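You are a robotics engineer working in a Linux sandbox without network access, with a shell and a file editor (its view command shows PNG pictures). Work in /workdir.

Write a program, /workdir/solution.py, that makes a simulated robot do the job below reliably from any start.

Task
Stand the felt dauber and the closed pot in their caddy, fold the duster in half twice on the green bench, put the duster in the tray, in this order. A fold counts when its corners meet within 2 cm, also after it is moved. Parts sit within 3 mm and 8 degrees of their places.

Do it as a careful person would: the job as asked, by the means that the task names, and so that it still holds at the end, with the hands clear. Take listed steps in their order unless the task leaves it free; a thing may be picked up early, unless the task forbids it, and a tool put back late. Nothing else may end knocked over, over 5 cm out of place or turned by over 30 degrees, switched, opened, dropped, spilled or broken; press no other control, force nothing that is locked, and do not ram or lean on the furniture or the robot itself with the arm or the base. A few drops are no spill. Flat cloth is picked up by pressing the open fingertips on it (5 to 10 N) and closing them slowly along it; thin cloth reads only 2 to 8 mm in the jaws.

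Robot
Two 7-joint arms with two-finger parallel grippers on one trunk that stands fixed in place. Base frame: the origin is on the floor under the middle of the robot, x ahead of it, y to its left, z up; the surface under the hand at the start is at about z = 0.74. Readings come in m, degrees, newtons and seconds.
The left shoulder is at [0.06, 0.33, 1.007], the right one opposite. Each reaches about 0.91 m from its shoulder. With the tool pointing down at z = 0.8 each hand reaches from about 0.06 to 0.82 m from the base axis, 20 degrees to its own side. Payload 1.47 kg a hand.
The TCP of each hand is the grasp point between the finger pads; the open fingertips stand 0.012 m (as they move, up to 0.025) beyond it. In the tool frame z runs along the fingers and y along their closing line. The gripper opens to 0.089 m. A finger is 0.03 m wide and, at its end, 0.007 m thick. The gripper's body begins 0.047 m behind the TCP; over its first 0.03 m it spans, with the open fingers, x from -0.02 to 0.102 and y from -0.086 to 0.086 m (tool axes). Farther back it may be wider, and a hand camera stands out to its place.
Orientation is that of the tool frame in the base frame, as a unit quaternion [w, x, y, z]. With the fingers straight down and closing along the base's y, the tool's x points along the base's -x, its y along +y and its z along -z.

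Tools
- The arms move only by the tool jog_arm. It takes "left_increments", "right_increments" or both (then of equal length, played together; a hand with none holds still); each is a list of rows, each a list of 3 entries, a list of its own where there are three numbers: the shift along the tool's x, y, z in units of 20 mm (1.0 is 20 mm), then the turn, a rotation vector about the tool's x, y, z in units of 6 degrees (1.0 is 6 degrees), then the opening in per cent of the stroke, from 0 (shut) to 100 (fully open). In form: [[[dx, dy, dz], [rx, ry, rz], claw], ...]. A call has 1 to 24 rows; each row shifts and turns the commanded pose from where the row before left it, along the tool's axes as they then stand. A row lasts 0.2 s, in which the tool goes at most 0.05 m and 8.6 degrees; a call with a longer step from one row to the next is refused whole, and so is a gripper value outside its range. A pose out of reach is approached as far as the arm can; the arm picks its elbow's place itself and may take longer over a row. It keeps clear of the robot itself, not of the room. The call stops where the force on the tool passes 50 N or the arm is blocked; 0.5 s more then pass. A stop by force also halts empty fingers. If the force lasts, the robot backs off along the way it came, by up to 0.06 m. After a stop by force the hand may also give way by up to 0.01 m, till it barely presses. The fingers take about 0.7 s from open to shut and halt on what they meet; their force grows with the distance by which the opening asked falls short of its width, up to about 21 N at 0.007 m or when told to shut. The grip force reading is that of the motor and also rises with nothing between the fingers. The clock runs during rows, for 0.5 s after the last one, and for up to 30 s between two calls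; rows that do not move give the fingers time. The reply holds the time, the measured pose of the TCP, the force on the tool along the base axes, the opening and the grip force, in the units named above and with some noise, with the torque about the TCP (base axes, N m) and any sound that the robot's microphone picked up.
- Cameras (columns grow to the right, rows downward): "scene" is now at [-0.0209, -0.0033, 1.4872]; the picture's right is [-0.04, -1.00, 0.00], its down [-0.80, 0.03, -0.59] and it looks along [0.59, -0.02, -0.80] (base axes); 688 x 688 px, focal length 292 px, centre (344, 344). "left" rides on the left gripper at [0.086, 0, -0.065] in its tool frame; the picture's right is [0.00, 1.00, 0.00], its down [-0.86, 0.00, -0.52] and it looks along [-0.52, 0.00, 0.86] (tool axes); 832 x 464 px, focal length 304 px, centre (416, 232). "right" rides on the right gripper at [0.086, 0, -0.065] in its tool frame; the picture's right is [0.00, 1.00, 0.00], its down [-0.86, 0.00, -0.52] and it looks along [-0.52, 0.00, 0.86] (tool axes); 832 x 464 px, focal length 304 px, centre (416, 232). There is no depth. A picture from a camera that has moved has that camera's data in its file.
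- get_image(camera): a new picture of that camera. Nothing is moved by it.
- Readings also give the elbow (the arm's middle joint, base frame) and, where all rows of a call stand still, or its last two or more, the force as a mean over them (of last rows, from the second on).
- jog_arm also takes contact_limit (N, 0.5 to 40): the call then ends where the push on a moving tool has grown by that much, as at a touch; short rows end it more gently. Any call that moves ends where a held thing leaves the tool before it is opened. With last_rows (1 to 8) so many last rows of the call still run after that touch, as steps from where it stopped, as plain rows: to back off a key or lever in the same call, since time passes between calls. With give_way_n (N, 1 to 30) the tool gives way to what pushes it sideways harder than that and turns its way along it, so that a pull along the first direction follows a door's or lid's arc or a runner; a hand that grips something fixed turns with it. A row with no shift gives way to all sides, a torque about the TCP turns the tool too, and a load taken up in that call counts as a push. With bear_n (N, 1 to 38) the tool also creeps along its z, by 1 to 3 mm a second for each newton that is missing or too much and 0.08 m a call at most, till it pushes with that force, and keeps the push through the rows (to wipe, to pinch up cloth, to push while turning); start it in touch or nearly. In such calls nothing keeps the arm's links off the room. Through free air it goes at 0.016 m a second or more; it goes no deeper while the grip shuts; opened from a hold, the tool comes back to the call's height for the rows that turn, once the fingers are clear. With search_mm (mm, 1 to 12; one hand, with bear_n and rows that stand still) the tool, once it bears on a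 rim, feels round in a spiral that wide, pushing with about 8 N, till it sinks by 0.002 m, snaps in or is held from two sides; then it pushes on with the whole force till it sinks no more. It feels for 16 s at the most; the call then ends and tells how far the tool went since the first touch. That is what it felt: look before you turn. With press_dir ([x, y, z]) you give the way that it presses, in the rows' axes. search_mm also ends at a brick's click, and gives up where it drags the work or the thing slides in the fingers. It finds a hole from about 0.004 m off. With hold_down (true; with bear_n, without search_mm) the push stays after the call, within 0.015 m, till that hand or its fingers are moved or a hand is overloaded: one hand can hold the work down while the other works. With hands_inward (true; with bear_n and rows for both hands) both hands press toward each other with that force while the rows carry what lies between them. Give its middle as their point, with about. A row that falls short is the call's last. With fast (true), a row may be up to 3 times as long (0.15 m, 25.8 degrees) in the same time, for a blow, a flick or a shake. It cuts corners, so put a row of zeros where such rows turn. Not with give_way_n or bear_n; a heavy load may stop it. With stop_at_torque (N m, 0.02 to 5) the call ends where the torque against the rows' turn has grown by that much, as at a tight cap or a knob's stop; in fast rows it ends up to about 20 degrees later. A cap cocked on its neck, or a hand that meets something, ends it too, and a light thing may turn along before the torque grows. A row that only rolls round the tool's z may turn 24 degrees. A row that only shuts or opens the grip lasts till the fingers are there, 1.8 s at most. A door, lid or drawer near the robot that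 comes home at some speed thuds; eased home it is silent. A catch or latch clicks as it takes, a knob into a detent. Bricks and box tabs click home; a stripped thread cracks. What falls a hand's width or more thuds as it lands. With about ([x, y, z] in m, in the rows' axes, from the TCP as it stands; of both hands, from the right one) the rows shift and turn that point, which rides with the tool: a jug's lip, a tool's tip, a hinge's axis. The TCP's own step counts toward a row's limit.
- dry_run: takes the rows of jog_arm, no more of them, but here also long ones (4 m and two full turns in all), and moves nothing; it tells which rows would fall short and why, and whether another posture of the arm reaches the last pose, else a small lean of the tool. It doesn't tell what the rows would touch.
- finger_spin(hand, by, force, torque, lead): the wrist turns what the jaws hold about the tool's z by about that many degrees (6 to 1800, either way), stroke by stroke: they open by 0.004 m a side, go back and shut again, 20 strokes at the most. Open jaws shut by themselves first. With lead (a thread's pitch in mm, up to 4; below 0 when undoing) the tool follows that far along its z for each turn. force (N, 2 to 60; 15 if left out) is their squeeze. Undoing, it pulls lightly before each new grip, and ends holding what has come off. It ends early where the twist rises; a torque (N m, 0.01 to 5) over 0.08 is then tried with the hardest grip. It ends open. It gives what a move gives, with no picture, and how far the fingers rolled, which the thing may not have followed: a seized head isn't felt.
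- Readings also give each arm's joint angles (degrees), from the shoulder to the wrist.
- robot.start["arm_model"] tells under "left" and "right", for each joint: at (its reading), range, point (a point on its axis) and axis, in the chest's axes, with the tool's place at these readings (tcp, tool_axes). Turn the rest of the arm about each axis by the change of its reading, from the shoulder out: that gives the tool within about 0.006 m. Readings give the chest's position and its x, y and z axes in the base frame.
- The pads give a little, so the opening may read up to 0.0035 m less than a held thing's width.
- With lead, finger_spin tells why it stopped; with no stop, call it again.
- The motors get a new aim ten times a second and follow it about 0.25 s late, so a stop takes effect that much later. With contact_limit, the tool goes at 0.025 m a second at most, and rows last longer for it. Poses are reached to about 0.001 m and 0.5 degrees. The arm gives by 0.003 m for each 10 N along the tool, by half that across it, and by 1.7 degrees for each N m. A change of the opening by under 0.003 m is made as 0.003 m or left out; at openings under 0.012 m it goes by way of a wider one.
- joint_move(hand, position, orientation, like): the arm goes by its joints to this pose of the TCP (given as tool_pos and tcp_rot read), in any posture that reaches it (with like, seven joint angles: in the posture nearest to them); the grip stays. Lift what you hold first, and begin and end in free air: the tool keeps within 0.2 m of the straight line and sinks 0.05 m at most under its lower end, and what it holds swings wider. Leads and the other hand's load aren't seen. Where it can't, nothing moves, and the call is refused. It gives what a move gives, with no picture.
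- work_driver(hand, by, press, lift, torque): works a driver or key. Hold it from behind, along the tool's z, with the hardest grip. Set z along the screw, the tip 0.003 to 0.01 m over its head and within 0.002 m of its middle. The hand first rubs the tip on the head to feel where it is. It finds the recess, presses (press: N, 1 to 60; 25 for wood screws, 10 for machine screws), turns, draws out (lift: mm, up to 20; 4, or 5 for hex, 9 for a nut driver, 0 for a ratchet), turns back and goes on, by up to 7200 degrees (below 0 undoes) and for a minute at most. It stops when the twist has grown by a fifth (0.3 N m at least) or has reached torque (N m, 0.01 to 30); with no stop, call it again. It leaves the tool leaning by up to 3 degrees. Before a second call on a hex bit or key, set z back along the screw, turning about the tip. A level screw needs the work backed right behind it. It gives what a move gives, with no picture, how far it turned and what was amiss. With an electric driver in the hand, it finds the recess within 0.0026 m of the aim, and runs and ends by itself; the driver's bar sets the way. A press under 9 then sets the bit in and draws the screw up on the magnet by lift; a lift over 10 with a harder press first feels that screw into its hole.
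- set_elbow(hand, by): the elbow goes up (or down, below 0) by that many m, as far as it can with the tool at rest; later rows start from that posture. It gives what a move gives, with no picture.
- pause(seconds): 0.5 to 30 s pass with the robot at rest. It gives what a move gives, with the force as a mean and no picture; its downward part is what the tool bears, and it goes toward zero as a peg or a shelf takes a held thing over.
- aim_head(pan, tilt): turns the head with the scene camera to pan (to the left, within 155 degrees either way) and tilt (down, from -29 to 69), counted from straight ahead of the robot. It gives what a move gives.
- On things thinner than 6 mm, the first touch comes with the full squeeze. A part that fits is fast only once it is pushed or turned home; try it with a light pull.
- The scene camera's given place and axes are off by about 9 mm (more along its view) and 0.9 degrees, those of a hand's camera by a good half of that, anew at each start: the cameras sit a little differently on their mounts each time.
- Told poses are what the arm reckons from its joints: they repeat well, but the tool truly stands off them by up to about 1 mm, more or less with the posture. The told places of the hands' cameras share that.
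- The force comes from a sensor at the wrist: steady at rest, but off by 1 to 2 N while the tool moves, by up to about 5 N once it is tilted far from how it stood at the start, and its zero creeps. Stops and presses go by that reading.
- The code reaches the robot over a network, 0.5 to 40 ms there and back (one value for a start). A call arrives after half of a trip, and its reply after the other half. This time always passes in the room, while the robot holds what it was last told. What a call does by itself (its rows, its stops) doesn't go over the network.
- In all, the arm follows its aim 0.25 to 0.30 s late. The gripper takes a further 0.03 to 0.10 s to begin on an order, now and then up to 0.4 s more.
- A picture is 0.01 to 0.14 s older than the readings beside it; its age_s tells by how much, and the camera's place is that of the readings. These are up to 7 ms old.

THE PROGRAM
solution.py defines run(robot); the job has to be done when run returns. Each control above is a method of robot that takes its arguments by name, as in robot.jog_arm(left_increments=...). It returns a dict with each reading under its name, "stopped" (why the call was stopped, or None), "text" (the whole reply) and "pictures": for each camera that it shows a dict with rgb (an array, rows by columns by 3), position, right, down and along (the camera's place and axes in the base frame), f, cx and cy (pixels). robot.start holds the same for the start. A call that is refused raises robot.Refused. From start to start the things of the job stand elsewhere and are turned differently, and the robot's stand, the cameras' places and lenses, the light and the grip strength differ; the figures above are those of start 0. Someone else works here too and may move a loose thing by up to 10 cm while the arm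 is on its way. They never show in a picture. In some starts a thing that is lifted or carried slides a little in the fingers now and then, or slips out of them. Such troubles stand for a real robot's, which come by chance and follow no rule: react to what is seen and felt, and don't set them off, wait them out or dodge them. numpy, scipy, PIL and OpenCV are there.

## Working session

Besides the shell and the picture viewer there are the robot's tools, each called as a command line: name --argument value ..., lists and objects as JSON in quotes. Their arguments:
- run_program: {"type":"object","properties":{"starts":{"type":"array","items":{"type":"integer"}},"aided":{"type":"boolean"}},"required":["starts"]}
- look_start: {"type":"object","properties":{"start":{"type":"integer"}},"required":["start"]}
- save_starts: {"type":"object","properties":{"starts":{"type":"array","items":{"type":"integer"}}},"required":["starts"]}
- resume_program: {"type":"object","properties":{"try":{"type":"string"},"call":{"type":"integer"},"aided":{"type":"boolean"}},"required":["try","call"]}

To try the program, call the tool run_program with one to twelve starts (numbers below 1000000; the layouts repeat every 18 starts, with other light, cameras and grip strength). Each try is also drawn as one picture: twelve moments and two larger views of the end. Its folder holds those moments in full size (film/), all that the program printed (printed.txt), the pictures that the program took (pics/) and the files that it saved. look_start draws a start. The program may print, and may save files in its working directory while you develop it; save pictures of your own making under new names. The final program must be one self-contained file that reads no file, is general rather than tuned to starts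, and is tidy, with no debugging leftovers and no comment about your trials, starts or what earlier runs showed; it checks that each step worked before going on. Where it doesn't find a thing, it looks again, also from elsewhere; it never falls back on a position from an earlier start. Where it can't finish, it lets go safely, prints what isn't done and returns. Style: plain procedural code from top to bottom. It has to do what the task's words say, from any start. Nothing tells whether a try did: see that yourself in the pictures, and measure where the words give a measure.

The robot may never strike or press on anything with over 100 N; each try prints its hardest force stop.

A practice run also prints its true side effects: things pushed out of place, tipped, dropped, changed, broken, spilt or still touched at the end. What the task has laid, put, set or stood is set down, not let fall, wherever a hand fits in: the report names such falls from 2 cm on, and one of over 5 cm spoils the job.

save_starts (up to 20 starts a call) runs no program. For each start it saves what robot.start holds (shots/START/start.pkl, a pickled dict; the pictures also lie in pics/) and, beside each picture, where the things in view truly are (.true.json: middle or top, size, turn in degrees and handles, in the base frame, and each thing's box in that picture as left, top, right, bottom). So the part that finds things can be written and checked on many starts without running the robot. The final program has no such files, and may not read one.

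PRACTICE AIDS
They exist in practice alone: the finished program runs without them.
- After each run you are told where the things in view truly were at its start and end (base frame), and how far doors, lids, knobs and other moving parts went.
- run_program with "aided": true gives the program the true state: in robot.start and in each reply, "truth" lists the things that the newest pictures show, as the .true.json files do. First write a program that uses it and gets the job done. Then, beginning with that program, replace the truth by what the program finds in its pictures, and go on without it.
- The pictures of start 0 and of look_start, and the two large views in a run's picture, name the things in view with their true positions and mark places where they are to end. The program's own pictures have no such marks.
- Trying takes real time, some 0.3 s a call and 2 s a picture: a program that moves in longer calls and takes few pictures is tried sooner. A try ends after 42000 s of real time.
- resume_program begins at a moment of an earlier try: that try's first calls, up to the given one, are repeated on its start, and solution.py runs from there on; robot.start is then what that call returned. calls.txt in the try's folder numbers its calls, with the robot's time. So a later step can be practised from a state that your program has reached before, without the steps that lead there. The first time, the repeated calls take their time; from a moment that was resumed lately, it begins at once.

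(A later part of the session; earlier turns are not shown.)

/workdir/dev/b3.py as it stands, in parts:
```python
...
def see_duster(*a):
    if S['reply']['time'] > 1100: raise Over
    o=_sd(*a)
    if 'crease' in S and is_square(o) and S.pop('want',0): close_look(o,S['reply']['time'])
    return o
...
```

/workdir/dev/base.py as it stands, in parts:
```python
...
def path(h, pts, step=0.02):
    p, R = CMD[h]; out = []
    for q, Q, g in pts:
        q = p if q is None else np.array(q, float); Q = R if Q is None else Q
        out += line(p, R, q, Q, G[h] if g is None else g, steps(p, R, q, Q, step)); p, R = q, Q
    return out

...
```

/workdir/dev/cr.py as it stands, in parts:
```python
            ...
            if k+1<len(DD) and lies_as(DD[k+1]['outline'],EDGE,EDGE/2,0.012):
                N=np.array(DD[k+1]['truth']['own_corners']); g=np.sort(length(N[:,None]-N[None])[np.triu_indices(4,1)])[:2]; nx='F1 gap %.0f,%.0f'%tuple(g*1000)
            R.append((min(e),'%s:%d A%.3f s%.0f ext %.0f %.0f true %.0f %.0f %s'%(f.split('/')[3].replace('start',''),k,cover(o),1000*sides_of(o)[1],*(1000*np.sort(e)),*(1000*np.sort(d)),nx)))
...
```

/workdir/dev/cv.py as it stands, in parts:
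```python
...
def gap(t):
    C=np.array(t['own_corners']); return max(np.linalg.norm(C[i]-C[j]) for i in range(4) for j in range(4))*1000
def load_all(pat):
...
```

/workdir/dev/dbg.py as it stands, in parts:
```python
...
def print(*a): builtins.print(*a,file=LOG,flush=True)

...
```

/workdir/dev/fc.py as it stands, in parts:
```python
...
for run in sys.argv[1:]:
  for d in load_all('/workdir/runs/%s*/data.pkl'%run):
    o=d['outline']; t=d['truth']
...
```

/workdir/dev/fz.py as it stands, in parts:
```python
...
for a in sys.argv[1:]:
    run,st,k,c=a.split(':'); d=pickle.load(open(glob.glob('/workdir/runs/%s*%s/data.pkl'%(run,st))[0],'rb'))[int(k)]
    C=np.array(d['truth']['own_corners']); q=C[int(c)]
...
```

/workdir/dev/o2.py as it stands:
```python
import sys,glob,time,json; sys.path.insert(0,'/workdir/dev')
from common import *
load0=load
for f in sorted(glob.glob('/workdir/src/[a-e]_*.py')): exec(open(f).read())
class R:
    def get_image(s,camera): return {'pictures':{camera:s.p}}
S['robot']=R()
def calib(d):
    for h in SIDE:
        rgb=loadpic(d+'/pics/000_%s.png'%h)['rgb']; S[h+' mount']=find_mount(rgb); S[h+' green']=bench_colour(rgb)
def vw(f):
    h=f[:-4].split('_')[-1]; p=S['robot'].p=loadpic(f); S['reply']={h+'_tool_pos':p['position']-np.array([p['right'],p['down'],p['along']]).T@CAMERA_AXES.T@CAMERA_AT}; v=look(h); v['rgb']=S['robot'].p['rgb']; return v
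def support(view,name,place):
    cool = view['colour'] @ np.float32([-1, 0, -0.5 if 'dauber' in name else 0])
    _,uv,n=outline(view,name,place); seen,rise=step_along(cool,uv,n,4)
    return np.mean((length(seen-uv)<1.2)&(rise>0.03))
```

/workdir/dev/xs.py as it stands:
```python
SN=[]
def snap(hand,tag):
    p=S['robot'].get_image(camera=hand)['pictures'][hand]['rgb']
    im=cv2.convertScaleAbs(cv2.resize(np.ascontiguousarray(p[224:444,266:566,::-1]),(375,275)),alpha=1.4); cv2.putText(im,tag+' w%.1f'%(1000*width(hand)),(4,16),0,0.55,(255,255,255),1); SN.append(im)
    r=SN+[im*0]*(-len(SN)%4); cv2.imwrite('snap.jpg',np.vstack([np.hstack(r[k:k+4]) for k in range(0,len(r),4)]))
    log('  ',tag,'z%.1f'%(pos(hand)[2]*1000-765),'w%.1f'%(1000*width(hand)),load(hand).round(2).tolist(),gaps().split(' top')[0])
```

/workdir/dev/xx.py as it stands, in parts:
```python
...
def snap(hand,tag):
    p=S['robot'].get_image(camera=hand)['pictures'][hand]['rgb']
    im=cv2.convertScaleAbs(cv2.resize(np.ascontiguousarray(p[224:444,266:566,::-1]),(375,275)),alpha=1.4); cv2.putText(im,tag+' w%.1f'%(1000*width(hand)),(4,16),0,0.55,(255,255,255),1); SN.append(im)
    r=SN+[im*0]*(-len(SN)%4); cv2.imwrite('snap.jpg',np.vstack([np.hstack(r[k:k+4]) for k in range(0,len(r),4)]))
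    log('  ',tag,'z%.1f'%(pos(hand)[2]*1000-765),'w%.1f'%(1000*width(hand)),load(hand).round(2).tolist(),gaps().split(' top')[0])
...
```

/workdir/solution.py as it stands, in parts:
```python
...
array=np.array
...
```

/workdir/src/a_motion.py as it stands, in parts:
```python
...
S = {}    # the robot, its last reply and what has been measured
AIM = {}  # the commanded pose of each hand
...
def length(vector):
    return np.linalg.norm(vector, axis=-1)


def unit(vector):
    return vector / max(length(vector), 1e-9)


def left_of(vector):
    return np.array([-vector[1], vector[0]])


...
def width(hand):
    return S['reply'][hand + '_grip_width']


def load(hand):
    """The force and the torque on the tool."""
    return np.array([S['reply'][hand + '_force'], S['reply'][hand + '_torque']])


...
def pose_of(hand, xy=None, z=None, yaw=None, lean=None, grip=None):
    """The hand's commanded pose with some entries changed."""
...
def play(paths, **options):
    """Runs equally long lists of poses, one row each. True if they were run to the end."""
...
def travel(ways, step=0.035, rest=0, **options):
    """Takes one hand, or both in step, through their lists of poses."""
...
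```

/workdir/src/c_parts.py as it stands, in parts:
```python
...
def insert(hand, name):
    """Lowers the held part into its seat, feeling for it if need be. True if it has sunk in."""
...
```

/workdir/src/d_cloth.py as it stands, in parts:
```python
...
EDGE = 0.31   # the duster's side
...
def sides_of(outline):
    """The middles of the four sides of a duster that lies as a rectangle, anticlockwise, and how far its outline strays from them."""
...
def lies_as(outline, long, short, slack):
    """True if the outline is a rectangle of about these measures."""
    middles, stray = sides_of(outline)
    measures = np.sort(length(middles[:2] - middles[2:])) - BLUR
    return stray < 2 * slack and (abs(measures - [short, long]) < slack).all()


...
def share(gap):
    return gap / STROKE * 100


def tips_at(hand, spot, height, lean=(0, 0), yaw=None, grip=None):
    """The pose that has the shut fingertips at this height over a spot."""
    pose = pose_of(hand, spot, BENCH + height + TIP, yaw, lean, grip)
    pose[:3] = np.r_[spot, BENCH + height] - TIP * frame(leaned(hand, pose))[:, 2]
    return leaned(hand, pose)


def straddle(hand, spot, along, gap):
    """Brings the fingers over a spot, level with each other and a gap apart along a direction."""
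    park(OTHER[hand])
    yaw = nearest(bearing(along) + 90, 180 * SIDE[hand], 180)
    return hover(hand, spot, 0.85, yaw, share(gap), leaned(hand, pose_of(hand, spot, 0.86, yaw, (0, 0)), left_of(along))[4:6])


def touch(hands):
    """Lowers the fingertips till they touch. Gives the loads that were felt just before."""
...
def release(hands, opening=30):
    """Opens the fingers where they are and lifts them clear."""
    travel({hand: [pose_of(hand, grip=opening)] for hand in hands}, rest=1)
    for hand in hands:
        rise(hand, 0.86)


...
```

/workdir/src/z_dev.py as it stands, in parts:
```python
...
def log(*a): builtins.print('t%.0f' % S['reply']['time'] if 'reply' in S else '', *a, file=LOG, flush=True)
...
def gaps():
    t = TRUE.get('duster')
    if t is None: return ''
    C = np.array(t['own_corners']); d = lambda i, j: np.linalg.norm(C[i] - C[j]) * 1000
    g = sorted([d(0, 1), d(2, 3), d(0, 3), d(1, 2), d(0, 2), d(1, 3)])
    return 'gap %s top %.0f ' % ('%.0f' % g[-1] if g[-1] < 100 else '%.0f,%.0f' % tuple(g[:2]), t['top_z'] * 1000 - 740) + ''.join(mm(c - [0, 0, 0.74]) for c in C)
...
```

```bash
cd /workdir; d=$(ls -d runs/*/ | tail -1); cp $d/snap.jpg dev/v.jpg; cut -c1-150 $d/log.txt
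```

```text
t345 T A0.52 158x315 s8 gap 11,13 top 16 (521 242 1)(521 237 13)(521 -67 10)(527 -69 1)
t356 uneven 0.2683653664937905 1.5 [0. 0.]
t357 uneven 0.03771754002266256 1.9293845863900647 [0. 0.]
t357    0 z-1.4 w49.6 [[-0.6, 1.2, 10.3], [-0.06, 0.15, -0.04]] gap 10,13
t358    43 z0.0 w43.5 [[0.4, -4.0, 8.1], [-0.36, 0.05, -0.01]] gap 10,13
t359    37 z0.5 w38.1 [[1.1, -5.2, 9.3], [-0.4, 0.08, -0.03]] gap 12,13
t361    31 z1.1 w28.6 [[0.8, -5.4, 10.6], [-0.39, 0.03, -0.04]] gap 12,13
t362    24 z1.2 w23.1 [[-0.7, -5.2, 9.6], [-0.36, -0.02, -0.07]] gap 12,13
t363    18 z1.6 w17.3 [[0.2, -4.7, 9.0], [-0.33, -0.04, -0.05]] gap 13,16
t364    12 z1.2 w11.2 [[0.2, -3.4, 9.7], [-0.11, -0.07, -0.06]] gap 13,21
t365    6 z1.3 w5.1 [[0.5, -2.0, 10.4], [-0.07, -0.06, -0.03]] gap 13,27
t366    0 z1.0 w5.1 [[1.0, -2.0, 9.5], [-0.06, 0.06, -0.03]] gap 13,24
t367    up z9.1 w2.0 [[-0.1, 0.0, -0.1], [-0.03, 0.0, -0.02]] gap 13,34
t368    up z24.0 w2.0 [[0.5, 0.1, 0.2], [-0.03, 0.08, -0.03]] gap 13,52
t368    up z38.6 w2.0 [[-0.1, 0.6, 0.0], [-0.11, -0.01, -0.03]] gap 13,69
```

View /workdir/dev/v.jpg

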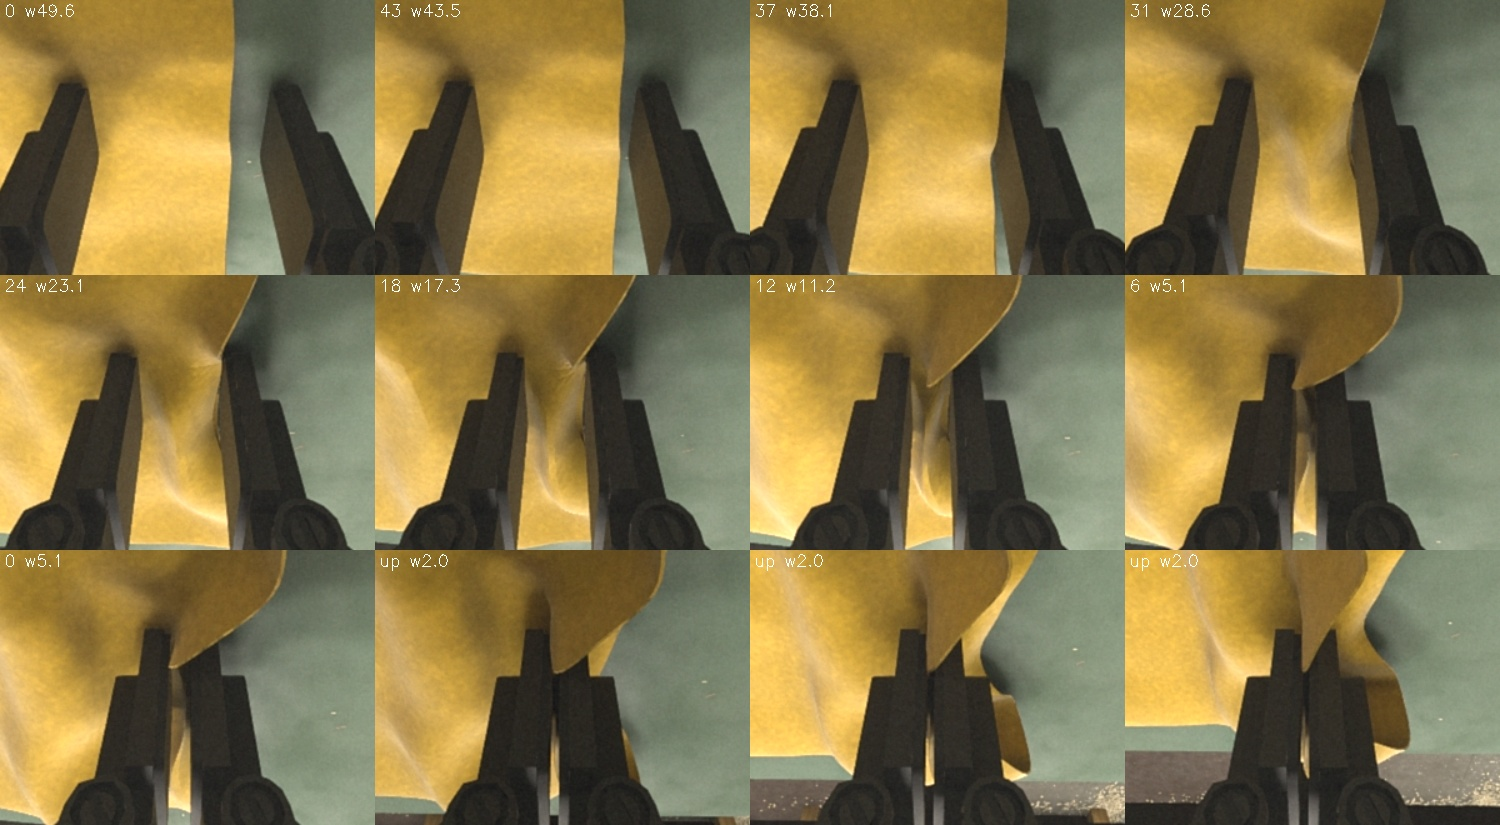

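```bash
cd /workdir; cat > dev/x34.py <<'EOF'
def pinch_edge(hand, edge, inward, depth, most, want=0.15):
    span, drop = depth + 0.012, 0.001
    if not straddle(hand, edge + inward * (depth - span / 2), inward, span):
        return None
    roll, pinned = AIM[hand][4:6].copy(), AIM[hand][:2] + inward * span / 2
    def drawn_to(*gaps):
        return {hand: [pose_of(hand, pinned - inward * gap / 2, lean=roll + np.degrees(drop / max(gap + 0.007, 0.027)) * inward, grip=share(gap)) for gap in gaps]}
    travel(drawn_to(span))
    idle = touch([hand])[0]; U=[]
    for gap in np.r_[span, np.arange(span, 0.02, -0.004)]:
        play(drawn_to(gap, gap, gap), bear_n=10)
        force, torque = load(hand) - idle
        uneven = -(torque[:2] @ left_of(inward) + 0.022 * force[:2] @ inward) / max(force[2], 5) / (gap + 0.007)
        U.append('%.0f:%.2f/%.1f'%(gap*1000,uneven,drop*1000))
        drop += 0.0008 * np.clip(uneven - want, -0.5, 0.5)
    play(drawn_to(0.015,0.01,0.005,0,0,0), bear_n=10)
    log(' '.join(U))
    snap(hand,'shut')
    for k in (0,2):
        travel({hand:[tips_at(hand,pinned+0.004*k*inward,0.015*(k+1))]},0.02); snap(hand,'up')
    travel({hand:[tips_at(hand,pinned,0.004)]},0.02); release([hand])
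def experiment():
    outline=see_duster(S['patch'])
    middles = sides_of(outline)[0]
    a, b = sorted(middles[np.argmax(length(middles[:2] - middles[2:]))::2], key=lambda middle: middle[1])
    pinch_edge('left',a,unit(b-a),0.042,1)
    outline=see_duster(S['patch'])
    middles = sides_of(outline)[0]
    a, b = sorted(middles[np.argmax(length(middles[:2] - middles[2:]))::2], key=lambda middle: middle[1])
    pinch_edge('left',b,unit(a-b),0.042,1)
    see_duster(S['patch'])
EOF
cat dev/xs.py dev/x34.py > dev/xx.py; cd dev; python3 resume.py 101_start113 5 xx.py
```

```text
['199 342.6 s get_image\n']
```

resume_program --try "101_start113" --call 199 --aided true

```text
start 113: the program ran to its end; ended at 415 s after 59 calls; force stops 0; side effects: none; picture: runs/105_start113/film.png
truly, at the start (base frame, m): caddy middle [0.511, -0.266, 0.748], turned -82.0 degrees; turned pot middle [0.378, -0.12, 0.759], turned 31.0 degrees; turned lid middle [0.373, -0.261, 0.756], turned -38.0 degrees; felt dauber middle [0.516, -0.116, 0.767], turned -38.0 degrees; duster middle [0.598, 0.041, 0.76], its own corners [[0.625, 0.08, 0.742], [0.69, 0.018, 0.755], [0.502, -0.021, 0.741], [0.567, 0.115, 0.742]], 26% lying open; green bench top [0.69, -0.37, 0.74], turned 180.0 degrees; tray top [0.707, -0.244, 0.745], turned -70.0 degrees; maple pillar middle [0.462, -0.423, 0.822], turned -90.0 degrees; maple pillar middle [0.462, -0.471, 0.822], turned -90.0 degrees; red candle middle [0.408, -0.423, 0.78], turned -90.0 degrees; maple pillar middle [0.462, -0.519, 0.822], turned -90.0 degrees; red candle middle [0.408, -0.471, 0.78], turned -90.0 degrees; red candle middle [0.408, -0.519, 0.78], turned -90.0 degrees; pillar rack middle [0.435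, -0.495, 0.752], turned -90.0 degrees; maple pillar middle [0.462, -0.567, 0.822], turned -90.0 degrees; red candle middle [0.408, -0.567, 0.78], turned -90.0 degrees
truly, at the end (base frame, m): caddy middle [0.511, -0.266, 0.748], turned -82.0 degrees; turned pot middle [0.508, -0.238, 0.763], turned 31.0 degrees; turned lid middle [0.508, -0.238, 0.79], turned -37.0 degrees; felt dauber middle [0.517, -0.308, 0.771], turned -38.0 degrees; duster middle [0.449, 0.082, 0.744], its own corners [[0.498, 0.238, 0.741], [0.499, 0.229, 0.754], [0.509, -0.061, 0.743], [0.498, -0.066, 0.741]], 46% lying open; green bench top [0.69, -0.37, 0.74], turned 180.0 degrees; tray top [0.707, -0.244, 0.745], turned -70.0 degrees; maple pillar middle [0.462, -0.567, 0.822], turned -90.0 degrees; maple pillar middle [0.462, -0.519, 0.822], turned -90.0 degrees; maple pillar middle [0.462, -0.471, 0.822], turned -90.0 degrees; maple pillar middle [0.462, -0.423, 0.822], turned -90.0 degrees; red candle middle [0.408, -0.567, 0.78], turned -90.0 degrees; red candle middle [0.408, -0.519, 0.78], turned -90.0 degrees; turned tree middle [0.408, -0.646, 0.783], turned -90.0 degrees; red candle middle [0.408, -0.471, 0.78], turned -90.0 degrees; turned tree middle [0.408, -0.693, 0.783], turned -90.0 degrees
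```

```bash
cd /workdir; d=$(ls -d runs/*/ | tail -1); cp $d/snap.jpg dev/v.jpg; cut -c1-190 $d/log.txt
```

```text
t345 T A0.52 158x315 s8 gap 11,13 top 16 (521 242 1)(521 237 13)(521 -67 10)(527 -69 1)
t367 54:0.25/1.0 54:0.23/1.1 50:0.28/1.1 46:0.03/1.3 42:-0.05/1.2 38:-0.24/1.0 34:-0.20/0.7 30:0.15/0.4 26:0.32/0.4 22:0.46/0.5
t367    shut z1.3 w4.4 [[0.4, -2.8, 10.1], [-0.02, 0.1, -0.01]] gap 13,14
t369    up z9.1 w2.4 [[0.5, 0.3, -0.1], [-0.06, 0.08, -0.02]] gap 13,19
t370    up z39.3 w2.4 [[0.5, 0.3, 0.2], [-0.07, 0.08, -0.03]] gap 13,40
t381 T A0.49 158x301 s80 
t403 54:-0.06/1.0 54:0.29/0.8 50:0.48/0.9 46:0.15/1.2 42:-0.18/1.2 38:-0.14/1.0 34:-0.02/0.7 30:-0.06/0.6 26:0.39/0.4 22:0.32/0.6
t403    shut z1.4 w10.9 [[-0.4, 2.9, 11.6], [-0.12, -0.03, -0.01]] gap 12,29
t403    up z10.6 w11.2 [[1.2, 0.5, -0.2], [-0.07, 0.17, -0.03]] gap 12,37
t404    up z41.2 w11.2 [[0.2, 0.4, -0.1], [-0.07, 0.04, -0.03]] gap 11,45
t415 T A0.46 156x290 s80 
```

View /workdir/dev/v.jpg

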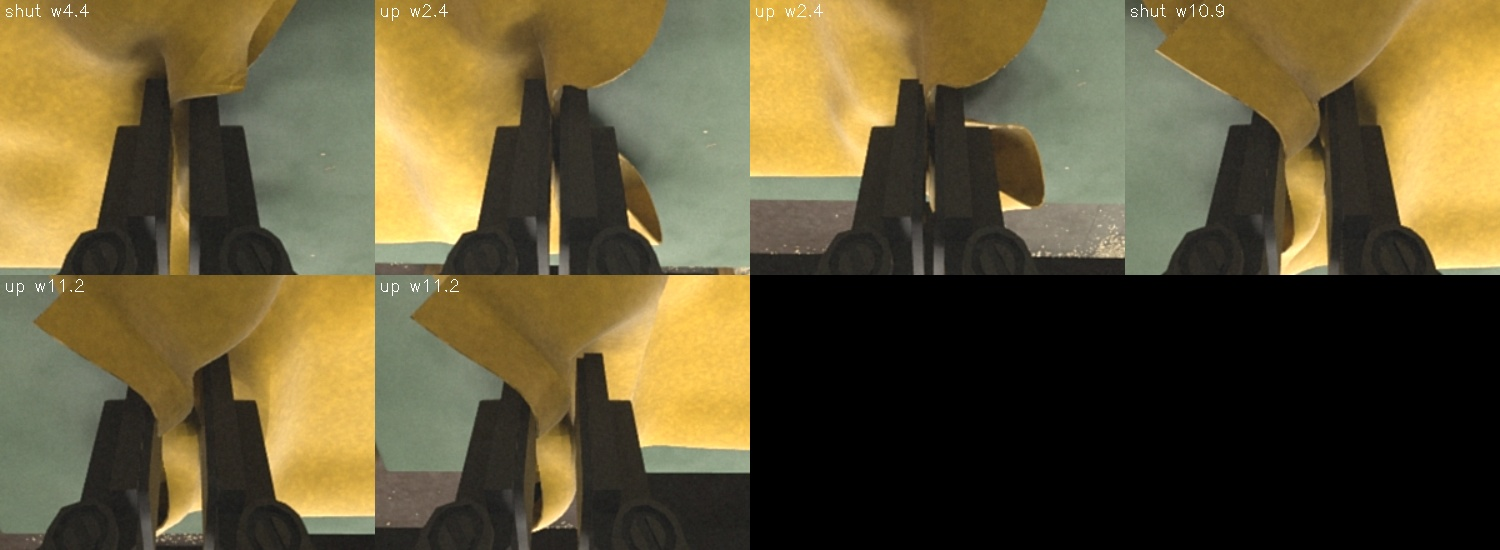

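```bash
cd /workdir; grep -h "pinch_edge" runs/*/log.txt | grep -oE "d[0-9]+ w[0-9.]+>[0-9.]+" | sort -V | awk '{a[$1]=a[$1]" "$2} END{for(k in a) print k, a[k]}' | sed 's/ w/ /g' | sed -E 's/ ([0-9.]+)>\1/ \1/g' | sort -V | cut -c1-700
```

```text
d42  2.0 2.3 2.4 2.5 2.6 3.7 4.4 4.5 4.7 5.0 5.1 5.2 5.3 5.6 6.0 6.3 6.4 6.5 6.7 6.7 6.7 6.8 6.8 6.8 6.8 7.0 7.0 7.1 7.1 7.2 7.2 7.2 7.5 7.5 7.6 7.6 7.6 7.7 8.1>3.2 8.1>4.5 8.4>3.2 8.4>7.3 8.4>7.6 8.4>7.6 8.5>3.7 8.7>3.6 10.5>48.9 11.2 12.0 12.8>12.5
d45  2.7
d50  2.4 2.4 2.4 2.4 2.5 2.5 2.5 2.7 2.7 2.7 2.7 2.7 2.7 2.7 2.7 2.8 2.9 2.9 3.1 3.2 3.2 3.2 3.2 3.5 3.6 3.9 3.9 4.5 4.5 4.7 4.8 4.8 5.6 6.0 6.7 7.2 7.2 7.6 8.1 9.9 10.5 11.1 11.5 11.6 12.3 12.6 12.8
```

```bash
cd /workdir; cat > dev/x35.py <<'EOF'
def fold_strip2(outline,aside):
    middles = sides_of(outline)[0]
    start, goal = sorted(middles[np.argmax(length(middles[:2] - middles[2:]))::2], key=lambda middle: middle[1])
    way, depth = unit(goal - start), 0.042
    S['crease'] = -way
    start, goal = start-aside*left_of(way), goal-aside*left_of(way)
    thickness = pinch_edge('left', start, way, depth, 0.0078)
    if not thickness:
        return
    doubled = 0.0055 < thickness < 0.0078
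    radius = (length(goal - start) - (0.004 if doubled else 0.013)) / 2 - depth
    way = unit(way - 0.018 * left_of(way))
    arc = [(radius * (1 - np.cos(a)), radius * np.sin(a), np.interp(a, [1.05, 2.6], [0, 30]), 0) for a in np.radians(np.r_[15:151:15, 162, 172])]
    off = [(2 * radius, 0.014, 30, 25)] * 3 + [(2 * radius + 0.025, 0.053, 30, 25), (2 * radius + 0.025, 0.078, 0, 25)]
    arc, off = ([tips_at('left', start + (depth + s) * way, height + 0.002, -lean * way, grip=grip) for s, height, lean, grip in steps] for steps in (arc, off))
    for part in (arc[:2],arc[2:6],arc[6:]):
        travel({'left': part}, 0.02); log('w%.1f'%(1000*width('left')),gaps())
    if not travel({'left': off}, 0.02):
        travel({'left': off[2:]}, 0.02)
    release(['left'])
def experiment():
    fold_strip2(see_duster(S['patch']),ASIDE)
    see_duster(S['patch'] + [-0.06, 0.08], 0.97)
EOF
cat > dev/rs.sh <<'EOF'
#!/bin/sh
# rs.sh RUN K experiment 'assignments'
cd /workdir/dev; (echo "$4"; cat xs.py $3) > xx.py; python3 resume.py $1 $2 xx.py
EOF
cat dev/dd.py; sh dev/rs.sh 101_start113 5 x35.py ASIDE=0.025
```

```text
# dd.py RUN.. : the tiles of several resumed runs side by side
import sys,glob,cv2,numpy as np
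T=[]
for r in sys.argv[1:]:
    im=cv2.imread(glob.glob('/workdir/runs/%s_*/dbg.jpg'%r)[0])
    for k in range(im.shape[0]//300*6):
        t=im[k//6*300:k//6*300+300,k%6*300:k%6*300+300].copy()
        if t.mean()>8: t=cv2.convertScaleAbs(t,alpha=1.25); cv2.putText(t,'%s:%d'%(r,k),(4,294),0,0.55,(0,255,255),1); T.append(t)
n=min(6,len(T)); T+=[T[0]*0]*(-len(T)%n)
cv2.imwrite('/workdir/dev/v.jpg',np.vstack([np.hstack(T[i:i+n]) for i in range(0,len(T),n)]))
['199 342.6 s get_image\n']
```

resume_program --try "101_start113" --call 199 --aided true

```text
start 113: the program ran to its end; ended at 376 s after 20 calls; force stops 0; side effects: none; picture: runs/106_start113/film.png
truly, at the start (base frame, m): caddy middle [0.511, -0.266, 0.748], turned -82.0 degrees; turned pot middle [0.378, -0.12, 0.759], turned 31.0 degrees; turned lid middle [0.373, -0.261, 0.756], turned -38.0 degrees; felt dauber middle [0.516, -0.116, 0.767], turned -38.0 degrees; duster middle [0.598, 0.041, 0.76], its own corners [[0.625, 0.08, 0.742], [0.69, 0.018, 0.755], [0.502, -0.021, 0.741], [0.567, 0.115, 0.742]], 26% lying open; green bench top [0.69, -0.37, 0.74], turned 180.0 degrees; tray top [0.707, -0.244, 0.745], turned -70.0 degrees; maple pillar middle [0.462, -0.423, 0.822], turned -90.0 degrees; maple pillar middle [0.462, -0.471, 0.822], turned -90.0 degrees; red candle middle [0.408, -0.423, 0.78], turned -90.0 degrees; maple pillar middle [0.462, -0.519, 0.822], turned -90.0 degrees; red candle middle [0.408, -0.471, 0.78], turned -90.0 degrees; red candle middle [0.408, -0.519, 0.78], turned -90.0 degrees; pillar rack middle [0.435, -0.495, 0.752], turned -90.0 degrees; maple pillar middle [0.462, -0.567, 0.822], turned -90.0 degrees; red candle middle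 [0.408, -0.567, 0.78], turned -90.0 degrees
truly, at the end (base frame, m): caddy middle [0.511, -0.266, 0.748], turned -82.0 degrees; turned pot middle [0.508, -0.238, 0.763], turned 31.0 degrees; turned lid middle [0.508, -0.238, 0.79], turned -37.0 degrees; felt dauber middle [0.517, -0.308, 0.771], turned -38.0 degrees; duster middle [0.452, 0.152, 0.745], its own corners [[0.52, 0.237, 0.741], [0.52, 0.229, 0.753], [0.499, 0.225, 0.75], [0.521, 0.178, 0.776]], 26% lying open; green bench top [0.69, -0.37, 0.74], turned 180.0 degrees; tray top [0.707, -0.244, 0.745], turned -70.0 degrees; maple pillar middle [0.462, -0.567, 0.822], turned -90.0 degrees; maple pillar middle [0.462, -0.519, 0.822], turned -90.0 degrees; maple pillar middle [0.462, -0.471, 0.822], turned -90.0 degrees; maple pillar middle [0.462, -0.423, 0.822], turned -90.0 degrees; red candle middle [0.408, -0.567, 0.78], turned -90.0 degrees; red candle middle [0.408, -0.519, 0.78], turned -90.0 degrees; turned tree middle [0.408, -0.646, 0.783], turned -90.0 degrees; red candle middle [0.408, -0.471, 0.78], turned -90.0 degrees; turned tree middle [0.408, -0.693, 0.783], turned -90.0 degrees
```

```bash
cd /workdir; sh dev/rs.sh 101_start113 5 x35.py ASIDE=0.04
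```

```text
['199 342.6 s get_image\n']
```

resume_program --try "101_start113" --call 199 --aided true

```text
start 113: the program ran to its end; ended at 377 s after 20 calls; force stops 0; side effects: none; picture: runs/107_start113/film.png
truly, at the start (base frame, m): caddy middle [0.511, -0.266, 0.748], turned -82.0 degrees; turned pot middle [0.378, -0.12, 0.759], turned 31.0 degrees; turned lid middle [0.373, -0.261, 0.756], turned -38.0 degrees; felt dauber middle [0.516, -0.116, 0.767], turned -38.0 degrees; duster middle [0.598, 0.041, 0.76], its own corners [[0.625, 0.08, 0.742], [0.69, 0.018, 0.755], [0.502, -0.021, 0.741], [0.567, 0.115, 0.742]], 26% lying open; green bench top [0.69, -0.37, 0.74], turned 180.0 degrees; tray top [0.707, -0.244, 0.745], turned -70.0 degrees; maple pillar middle [0.462, -0.423, 0.822], turned -90.0 degrees; maple pillar middle [0.462, -0.471, 0.822], turned -90.0 degrees; red candle middle [0.408, -0.423, 0.78], turned -90.0 degrees; maple pillar middle [0.462, -0.519, 0.822], turned -90.0 degrees; red candle middle [0.408, -0.471, 0.78], turned -90.0 degrees; red candle middle [0.408, -0.519, 0.78], turned -90.0 degrees; pillar rack middle [0.435, -0.495, 0.752], turned -90.0 degrees; maple pillar middle [0.462, -0.567, 0.822], turned -90.0 degrees; red candle middle [0.408, -0.567, 0.78], turned -90.0 degrees
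truly, at the end (base frame, m): caddy middle [0.511, -0.266, 0.748], turned -82.0 degrees; turned pot middle [0.508, -0.238, 0.763], turned 31.0 degrees; turned lid middle [0.508, -0.238, 0.79], turned -37.0 degrees; felt dauber middle [0.517, -0.308, 0.771], turned -38.0 degrees; duster middle [0.455, 0.157, 0.746], its own corners [[0.521, 0.237, 0.741], [0.521, 0.231, 0.75], [0.535, 0.226, 0.749], [0.506, 0.144, 0.762]], 24% lying open; green bench top [0.69, -0.37, 0.74], turned 180.0 degrees; tray top [0.707, -0.244, 0.745], turned -70.0 degrees; maple pillar middle [0.462, -0.567, 0.822], turned -90.0 degrees; maple pillar middle [0.462, -0.519, 0.822], turned -90.0 degrees; maple pillar middle [0.462, -0.471, 0.822], turned -90.0 degrees; maple pillar middle [0.462, -0.423, 0.822], turned -90.0 degrees; red candle middle [0.408, -0.567, 0.78], turned -90.0 degrees; red candle middle [0.408, -0.519, 0.78], turned -90.0 degrees; turned tree middle [0.408, -0.646, 0.783], turned -90.0 degrees; red candle middle [0.408, -0.471, 0.78], turned -90.0 degrees; turned tree middle [0.408, -0.693, 0.783], turned -90.0 degrees
```

```bash
cd /workdir; cut -c1-120 runs/106*/log.txt runs/107*/log.txt; python3 dev/dd.py 106 107
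```

```text
t345 T A0.52 158x315 s8 gap 11,13 top 16 (521 242 1)(521 237 13)(521 -67 10)(527 -69 1)
t359  pinch_edge True d42 w5.1>5.1 gap 14,26
t360 w2.7 gap 14,50 top 74 (521 238 1)(521 230 13)(493 -22 67)(497 -55 29)
t362 w2.7 gap 14,53 top 132 (521 238 1)(521 230 13)(495 75 123)(504 41 83)
t365 w2.7 gap 92 top 44 (519 237 1)(519 230 11)(497 190 30)(505 150 27)
t376 T A0.26 157x160 s10 st48,49 gap 69 top 36 (520 237 1)(520 229 13)(499 225 10)(521 178 36)
t345 T A0.52 158x315 s8 gap 11,13 top 16 (521 242 1)(521 237 13)(521 -67 10)(527 -69 1)
t358  pinch_edge True d42 w4.4>4.4 gap 14,15
t360 w3.1 gap 14,36 top 75 (521 236 1)(522 228 13)(526 -28 52)(510 -53 31)
t363 w3.1 gap 14,46 top 135 (521 236 1)(521 228 13)(529 68 107)(509 48 71)
t366 w3.1 gap 94 top 42 (521 237 1)(521 229 13)(533 183 13)(495 148 15)
t377 T A0.25 152x158 s12 st48,0 gap 97 top 31 (521 237 1)(521 231 10)(535 226 9)(506 144 22)
```

View /workdir/dev/v.jpg

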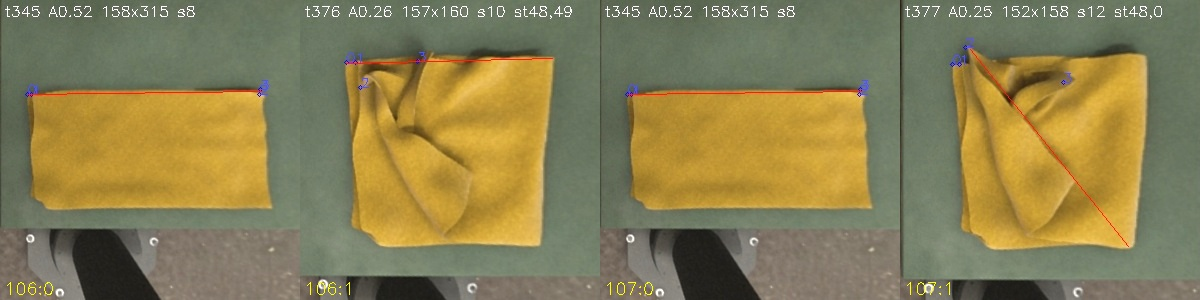

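```bash
cd /workdir; sed -i "s/for part in (arc\[:2\],arc\[2:6\],arc\[6:\]):/snap('left','grip')\n    for part in (arc[:1],arc[1:2],arc[2:4],arc[4:6],arc[6:9],arc[9:]):/; s/log('w%.1f'%(1000\*width('left')),gaps())/snap('left',gaps().split(')',2)[2])/" dev/x35.py; sed -i "s/^    release(\['left'\])/    snap('left','off'); release(['left'])/" dev/x35.py; sed -i 's/p\[224:444,266:566,::-1\]/p[134:464,191:641,::-1]/' dev/xs.py; sh dev/rs.sh 101_start111 3 x35.py ASIDE=0
```

```text
['145 256.8 s get_image\n']
```

resume_program --try "101_start111" --call 145 --aided true

```text
start 111: the program ran to its end; ended at 293 s after 32 calls; force stops 0; side effects: none; picture: runs/108_start111/film.png
truly, at the start (base frame, m): caddy middle [0.4, -0.1, 0.748], turned -90.0 degrees; turned pot middle [0.301, -0.05, 0.759], turned 38.0 degrees; turned lid middle [0.372, 0.063, 0.756], turned -110.0 degrees; felt dauber middle [0.384, -0.203, 0.767], turned 22.0 degrees; duster middle [0.463, 0.233, 0.756], its own corners [[0.508, 0.251, 0.741], [0.549, 0.168, 0.761], [0.335, 0.225, 0.741], [0.469, 0.322, 0.741]], 29% lying open; green bench top [0.59, -0.22, 0.74], turned 180.0 degrees; tray top [0.589, -0.086, 0.745], turned -80.0 degrees; maple pillar middle [0.362, -0.273, 0.822], turned -90.0 degrees; maple pillar middle [0.362, -0.321, 0.822], turned -90.0 degrees; maple pillar middle [0.362, -0.369, 0.822], turned -90.0 degrees; red candle middle [0.308, -0.273, 0.78], turned -90.0 degrees; red candle middle [0.308, -0.321, 0.78], turned -90.0 degrees; maple pillar middle [0.362, -0.417, 0.822], turned -90.0 degrees; vane wheel middle [0.528, -0.33, 0.763], turned -90.0 degrees; red candle middle [0.308, -0.369, 0.78], turned -90.0 degrees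; pillar rack middle [0.335, -0.345, 0.752], turned -90.0 degrees
truly, at the end (base frame, m): caddy middle [0.4, -0.101, 0.748], turned -90.0 degrees; turned pot middle [0.401, -0.073, 0.763], turned 39.0 degrees; turned lid middle [0.401, -0.072, 0.79], turned -109.0 degrees; felt dauber middle [0.4, -0.144, 0.771], turned 20.0 degrees; duster middle [0.403, 0.311, 0.744], its own corners [[0.475, 0.39, 0.742], [0.474, 0.374, 0.741], [0.472, 0.374, 0.741], [0.48, 0.393, 0.741]], 27% lying open; green bench top [0.59, -0.22, 0.74], turned 180.0 degrees; tray top [0.589, -0.086, 0.745], turned -80.0 degrees; fan shaft middle [0.308, -0.684, 0.825], turned -90.0 degrees; maple pillar middle [0.362, -0.417, 0.822], turned -90.0 degrees; red tape gun middle [0.454, 0.55, 0.769], turned 0.0 degrees; turned tree middle [0.308, -0.543, 0.783], turned -90.0 degrees; turned tree middle [0.308, -0.59, 0.783], turned -90.0 degrees; turned tree middle [0.308, -0.496, 0.783], turned -90.0 degrees; turned tree middle [0.308, -0.637, 0.783], turned -90.0 degrees; maple pillar middle [0.362, -0.369, 0.822], turned -90.0 degrees; pyramid base middle [0.495, -0.54, 0.755], turned -90.0 degrees
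truly, parts that move: postal carton right wall turns from 90 (shut) to 0 (open) degrees: 2 at the start, 2 to 2 on the way, 2 at the end; postal carton right bottom flap turns from 90 (shut) to 0 (open) degrees: -0 at the start, -0 to -0 on the way, -0 at the end; postal carton back wall turns from 90 (shut) to 0 (open) degrees: 178 at the start, 178 to 178 on the way, 178 at the end; postal carton back bottom flap turns from 90 (shut) to 0 (open) degrees: 0 at the start, 0 to 0 on the way, 0 at the end; postal carton back top flap turns from 90 (shut) to 0 (open) degrees: 0 at the start, 0 to 0 on the way, 0 at the end
```

```bash
cd /workdir; sh dev/rs.sh 101_start113 5 x35.py ASIDE=0
```

```text
['199 342.6 s get_image\n']
```

resume_program --try "101_start113" --call 199 --aided true

```text
start 113: the program ran to its end; ended at 377 s after 31 calls; force stops 0; side effects: none; picture: runs/109_start113/film.png
truly, at the start (base frame, m): caddy middle [0.511, -0.266, 0.748], turned -82.0 degrees; turned pot middle [0.378, -0.12, 0.759], turned 31.0 degrees; turned lid middle [0.373, -0.261, 0.756], turned -38.0 degrees; felt dauber middle [0.516, -0.116, 0.767], turned -38.0 degrees; duster middle [0.598, 0.041, 0.76], its own corners [[0.625, 0.08, 0.742], [0.69, 0.018, 0.755], [0.502, -0.021, 0.741], [0.567, 0.115, 0.742]], 26% lying open; green bench top [0.69, -0.37, 0.74], turned 180.0 degrees; tray top [0.707, -0.244, 0.745], turned -70.0 degrees; maple pillar middle [0.462, -0.423, 0.822], turned -90.0 degrees; maple pillar middle [0.462, -0.471, 0.822], turned -90.0 degrees; red candle middle [0.408, -0.423, 0.78], turned -90.0 degrees; maple pillar middle [0.462, -0.519, 0.822], turned -90.0 degrees; red candle middle [0.408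, -0.471, 0.78], turned -90.0 degrees; red candle middle [0.408, -0.519, 0.78], turned -90.0 degrees; pillar rack middle [0.435, -0.495, 0.752], turned -90.0 degrees; maple pillar middle [0.462, -0.567, 0.822], turned -90.0 degrees; red candle middle [0.408, -0.567, 0.78], turned -90.0 degrees
truly, at the end (base frame, m): caddy middle [0.511, -0.266, 0.748], turned -82.0 degrees; turned pot middle [0.508, -0.238, 0.763], turned 31.0 degrees; turned lid middle [0.508, -0.238, 0.79], turned -37.0 degrees; felt dauber middle [0.517, -0.308, 0.771], turned -38.0 degrees; duster middle [0.452, 0.159, 0.747], its own corners [[0.52, 0.241, 0.741], [0.52, 0.235, 0.752], [0.495, 0.222, 0.743], [0.483, 0.155, 0.761]], 25% lying open; green bench top [0.69, -0.37, 0.74], turned 180.0 degrees; tray top [0.707, -0.244, 0.745], turned -70.0 degrees; maple pillar middle [0.462, -0.567, 0.822], turned -90.0 degrees; maple pillar middle [0.462, -0.519, 0.822], turned -90.0 degrees; maple pillar middle [0.462, -0.471, 0.822], turned -90.0 degrees; maple pillar middle [0.462, -0.423, 0.822], turned -90.0 degrees; red candle middle [0.408, -0.567, 0.78], turned -90.0 degrees; red candle middle [0.408, -0.519, 0.78], turned -90.0 degrees; turned tree middle [0.408, -0.646, 0.783], turned -90.0 degrees; red candle middle [0.408, -0.471, 0.78], turned -90.0 degrees; turned tree middle [0.408, -0.693, 0.783], turned -90.0 degrees
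```

```bash
cd /workdir; grep -hE " T |pinch" runs/108*/log.txt runs/109*/log.txt | cut -c1-120; python3 -c "
import cv2,glob,numpy as np
cv2.imwrite('dev/v.jpg',np.vstack([cv2.imread(glob.glob('runs/%s_*/snap.jpg'%r)[0]) for r in (108,109)]))"
```

```text
t259 T A0.52 159x316 s7 gap 8,8 top 13 (474 65 3)(474 378 1)(473 378 9)(479 71 3)
t273  pinch_edge True d42 w6.0>6.0 gap 7,15
t293 T A0.28 162x165 s5 st0,1 gap 21 top 18 (475 390 2)(474 374 1)(472 374 1)(480 393 1)
t345 T A0.52 158x315 s8 gap 11,13 top 16 (521 242 1)(521 237 13)(521 -67 10)(527 -69 1)
t358  pinch_edge True d42 w5.4>5.4 gap 13,24
t378 T A0.25 157x159 s9 st2,28 gap 96 top 44 (520 241 1)(520 235 12)(495 222 3)(483 155 21)
```

View /workdir/dev/v.jpg

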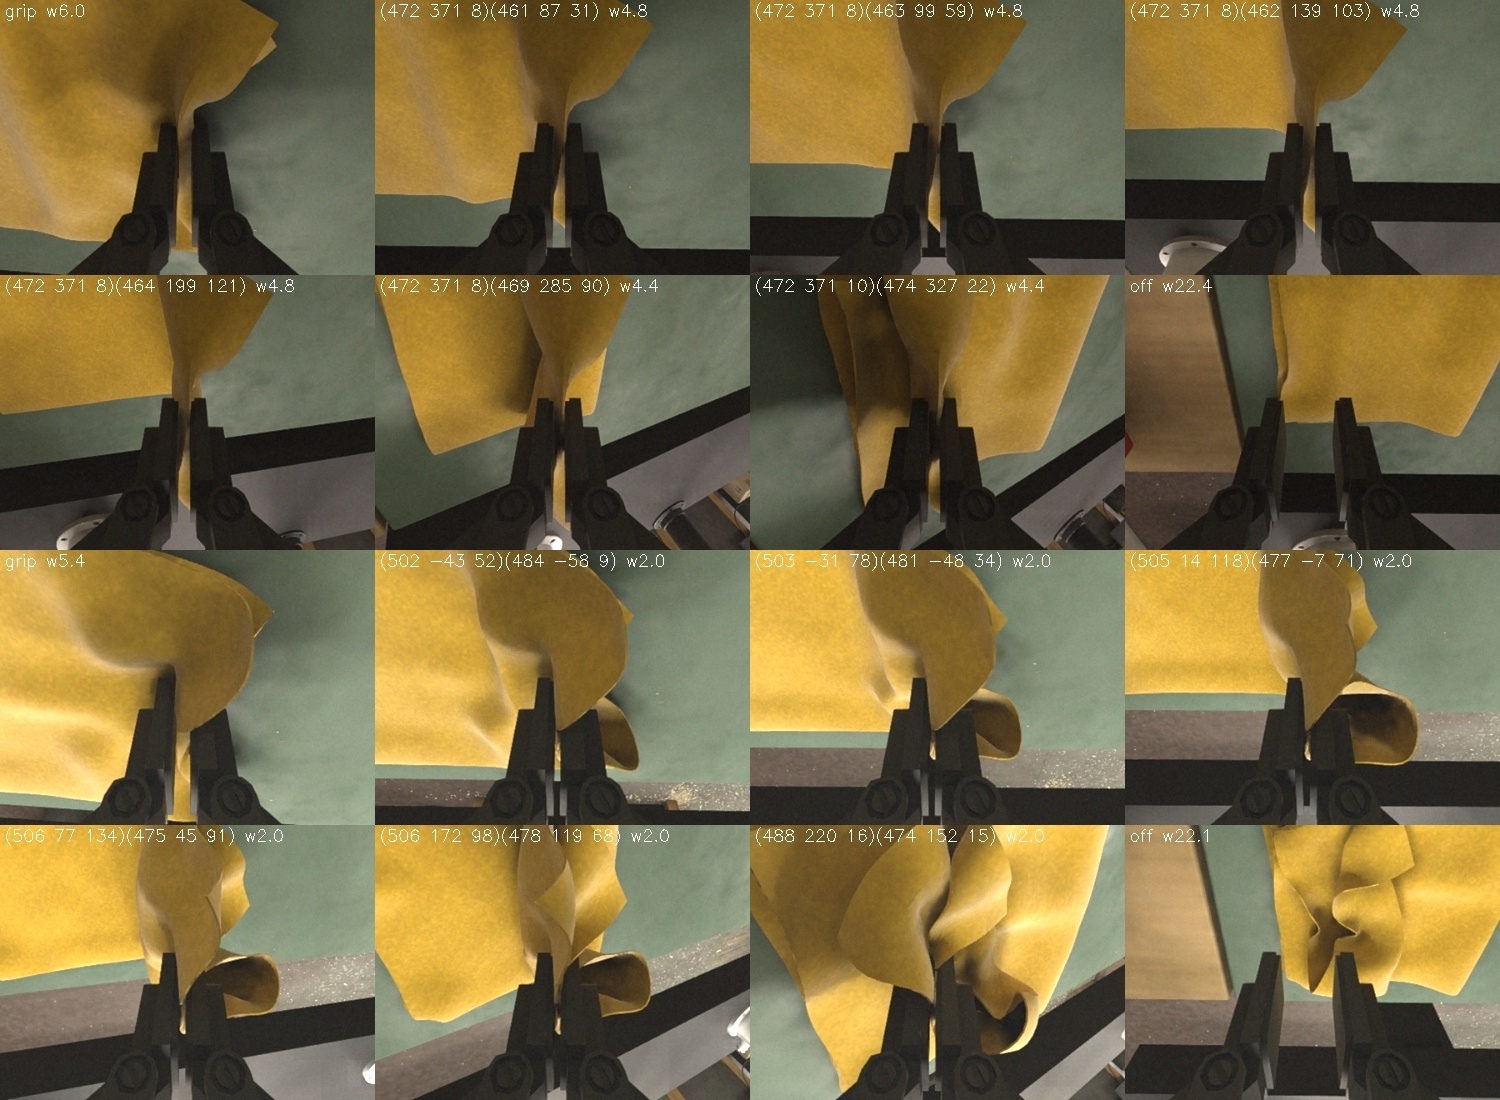

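```bash
cd /workdir; cat > dev/f2.py <<'EOF'
import sys; sys.path.insert(0,'/workdir/dev')
from cv import *
import re
for run in sys.argv[1:]:
 for f in sorted(glob.glob('/workdir/runs/%s*/data.pkl'%run)):
  D=pickle.load(open(f,'rb')); L=open(f.replace('data.pkl','log.txt')).read()
  W=[(float(t),w) for t,w in re.findall(r't(\d+)  pinch_edge \w+ d42 (\S+)',L)]
  for k in range(1,len(D)-1):
    d=D[k]
    if 'S' not in d or d['truth'] is None or not lies_as(d['outline'],EDGE,EDGE/2,0.008): continue
    w=[w for t,w in W if d['time']<t<D[k+1]['time']]
    if not w: continue
    hems=[D[j]['S'].get('hem',[0])[0] for j in range(k)]; hem=[h for h in hems if abs(h)>0.5][-1]
    C=np.array(d['truth']['own_corners']); C=C[np.argsort(C[:,1])]
    m=sides_of(d['outline'])[0]
    print(f.split('/')[3][:3],f.split('start')[1][:-9],k,'hem%+.0f'%hem,w[0],'right dy%.0f z%.0f,%.0f'%(1000*(C[1,1]-C[0,1]),*(C[:2,2]*1000-740)),'gap %.0f'%gap(D[k+1]['truth']))
EOF
python3 dev/f2.py 073 087 101
```

```text
073 67 5 hem-1 w6.7>6.7 right dy0 z3,7 gap 10
073 68 5 hem+1 w7.0>7.0 right dy3 z4,4 gap 10
073 69 4 hem-1 w4.4>4.4 right dy5 z3,5 gap 26
073 71 4 hem-1 w2.3>2.3 right dy2 z4,8 gap 65
073 72 11 hem-1 w6.7>6.7 right dy9 z1,1 gap 34
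073 78 5 hem-1 w6.8>6.8 right dy15 z2,11 gap 21
073 80 11 hem-1 w2.4>2.4 right dy4 z3,1 gap 53
073 81 17 hem+1 w6.0>6.0 right dy1 z1,1 gap 12
073 84 6 hem+1 w12.0>12.0 right dy11 z2,10 gap 187
087 85 15 hem+1 w8.1>3.2 right dy2 z4,3 gap 40
087 86 4 hem-1 w7.6>7.6 right dy6 z1,3 gap 11
087 87 7 hem-1 w5.3>5.3 right dy0 z1,2 gap 21
087 88 5 hem-1 w5.6>5.6 right dy2 z1,6 gap 14
087 89 6 hem+1 w12.8>12.5 right dy14 z1,1 gap 177
087 89 15 hem+1 w6.4>6.4 right dy10 z1,5 gap 27
087 90 11 hem-1 w6.7>6.7 right dy6 z1,4 gap 20
087 91 6 hem+1 w8.5>3.7 right dy1 z1,1 gap 16
087 92 6 hem+1 w5.0>5.0 right dy0 z3,4 gap 16
087 93 5 hem-1 w8.1>4.5 right dy27 z1,2 gap 25
087 94 4 hem-1 w7.2>7.2 right dy2 z2,3 gap 52
087 96 6 hem-1 w7.6>7.6 right dy3 z2,9 gap 11
087 98 5 hem+1 w8.4>3.2 right dy1 z1,1 gap 70
101 108 8 hem+1 w7.7>7.7 right dy2 z4,1 gap 63
101 109 15 hem-1 w8.7>3.6 right dy8 z1,6 gap 46
101 110 5 hem-1 w5.2>5.2 right dy3 z1,2 gap 9
101 111 3 hem-1 w6.8>6.8 right dy6 z3,3 gap 12
101 112 9 hem+1 w7.5>7.5 right dy2 z1,3 gap 17
101 112 23 hem+1 w6.8>6.8 right dy13 z1,1 gap 154
101 113 5 hem-1 w6.5>6.5 right dy2 z1,10 gap 97
101 114 5 hem+1 w11.2>11.2 right dy11 z10,9 gap 234
101 114 11 hem-1 w2.5>2.5 right dy12 z1,9 gap 31
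101 115 4 hem+1 w7.2>7.2 right dy5 z2,5 gap 7
101 116 4 hem-1 w4.7>4.7 right dy4 z3,3 gap 9
101 117 6 hem+1 w2.6>2.6 right dy22 z27,1 gap 46
101 117 22 hem+1 w7.0>7.0 right dy1 z6,7 gap 112
101 124 4 hem-1 w7.1>7.1 right dy3 z1,4 gap 12
101 124 23 hem-1 w7.1>7.1 right dy2 z5,1 gap 29
```

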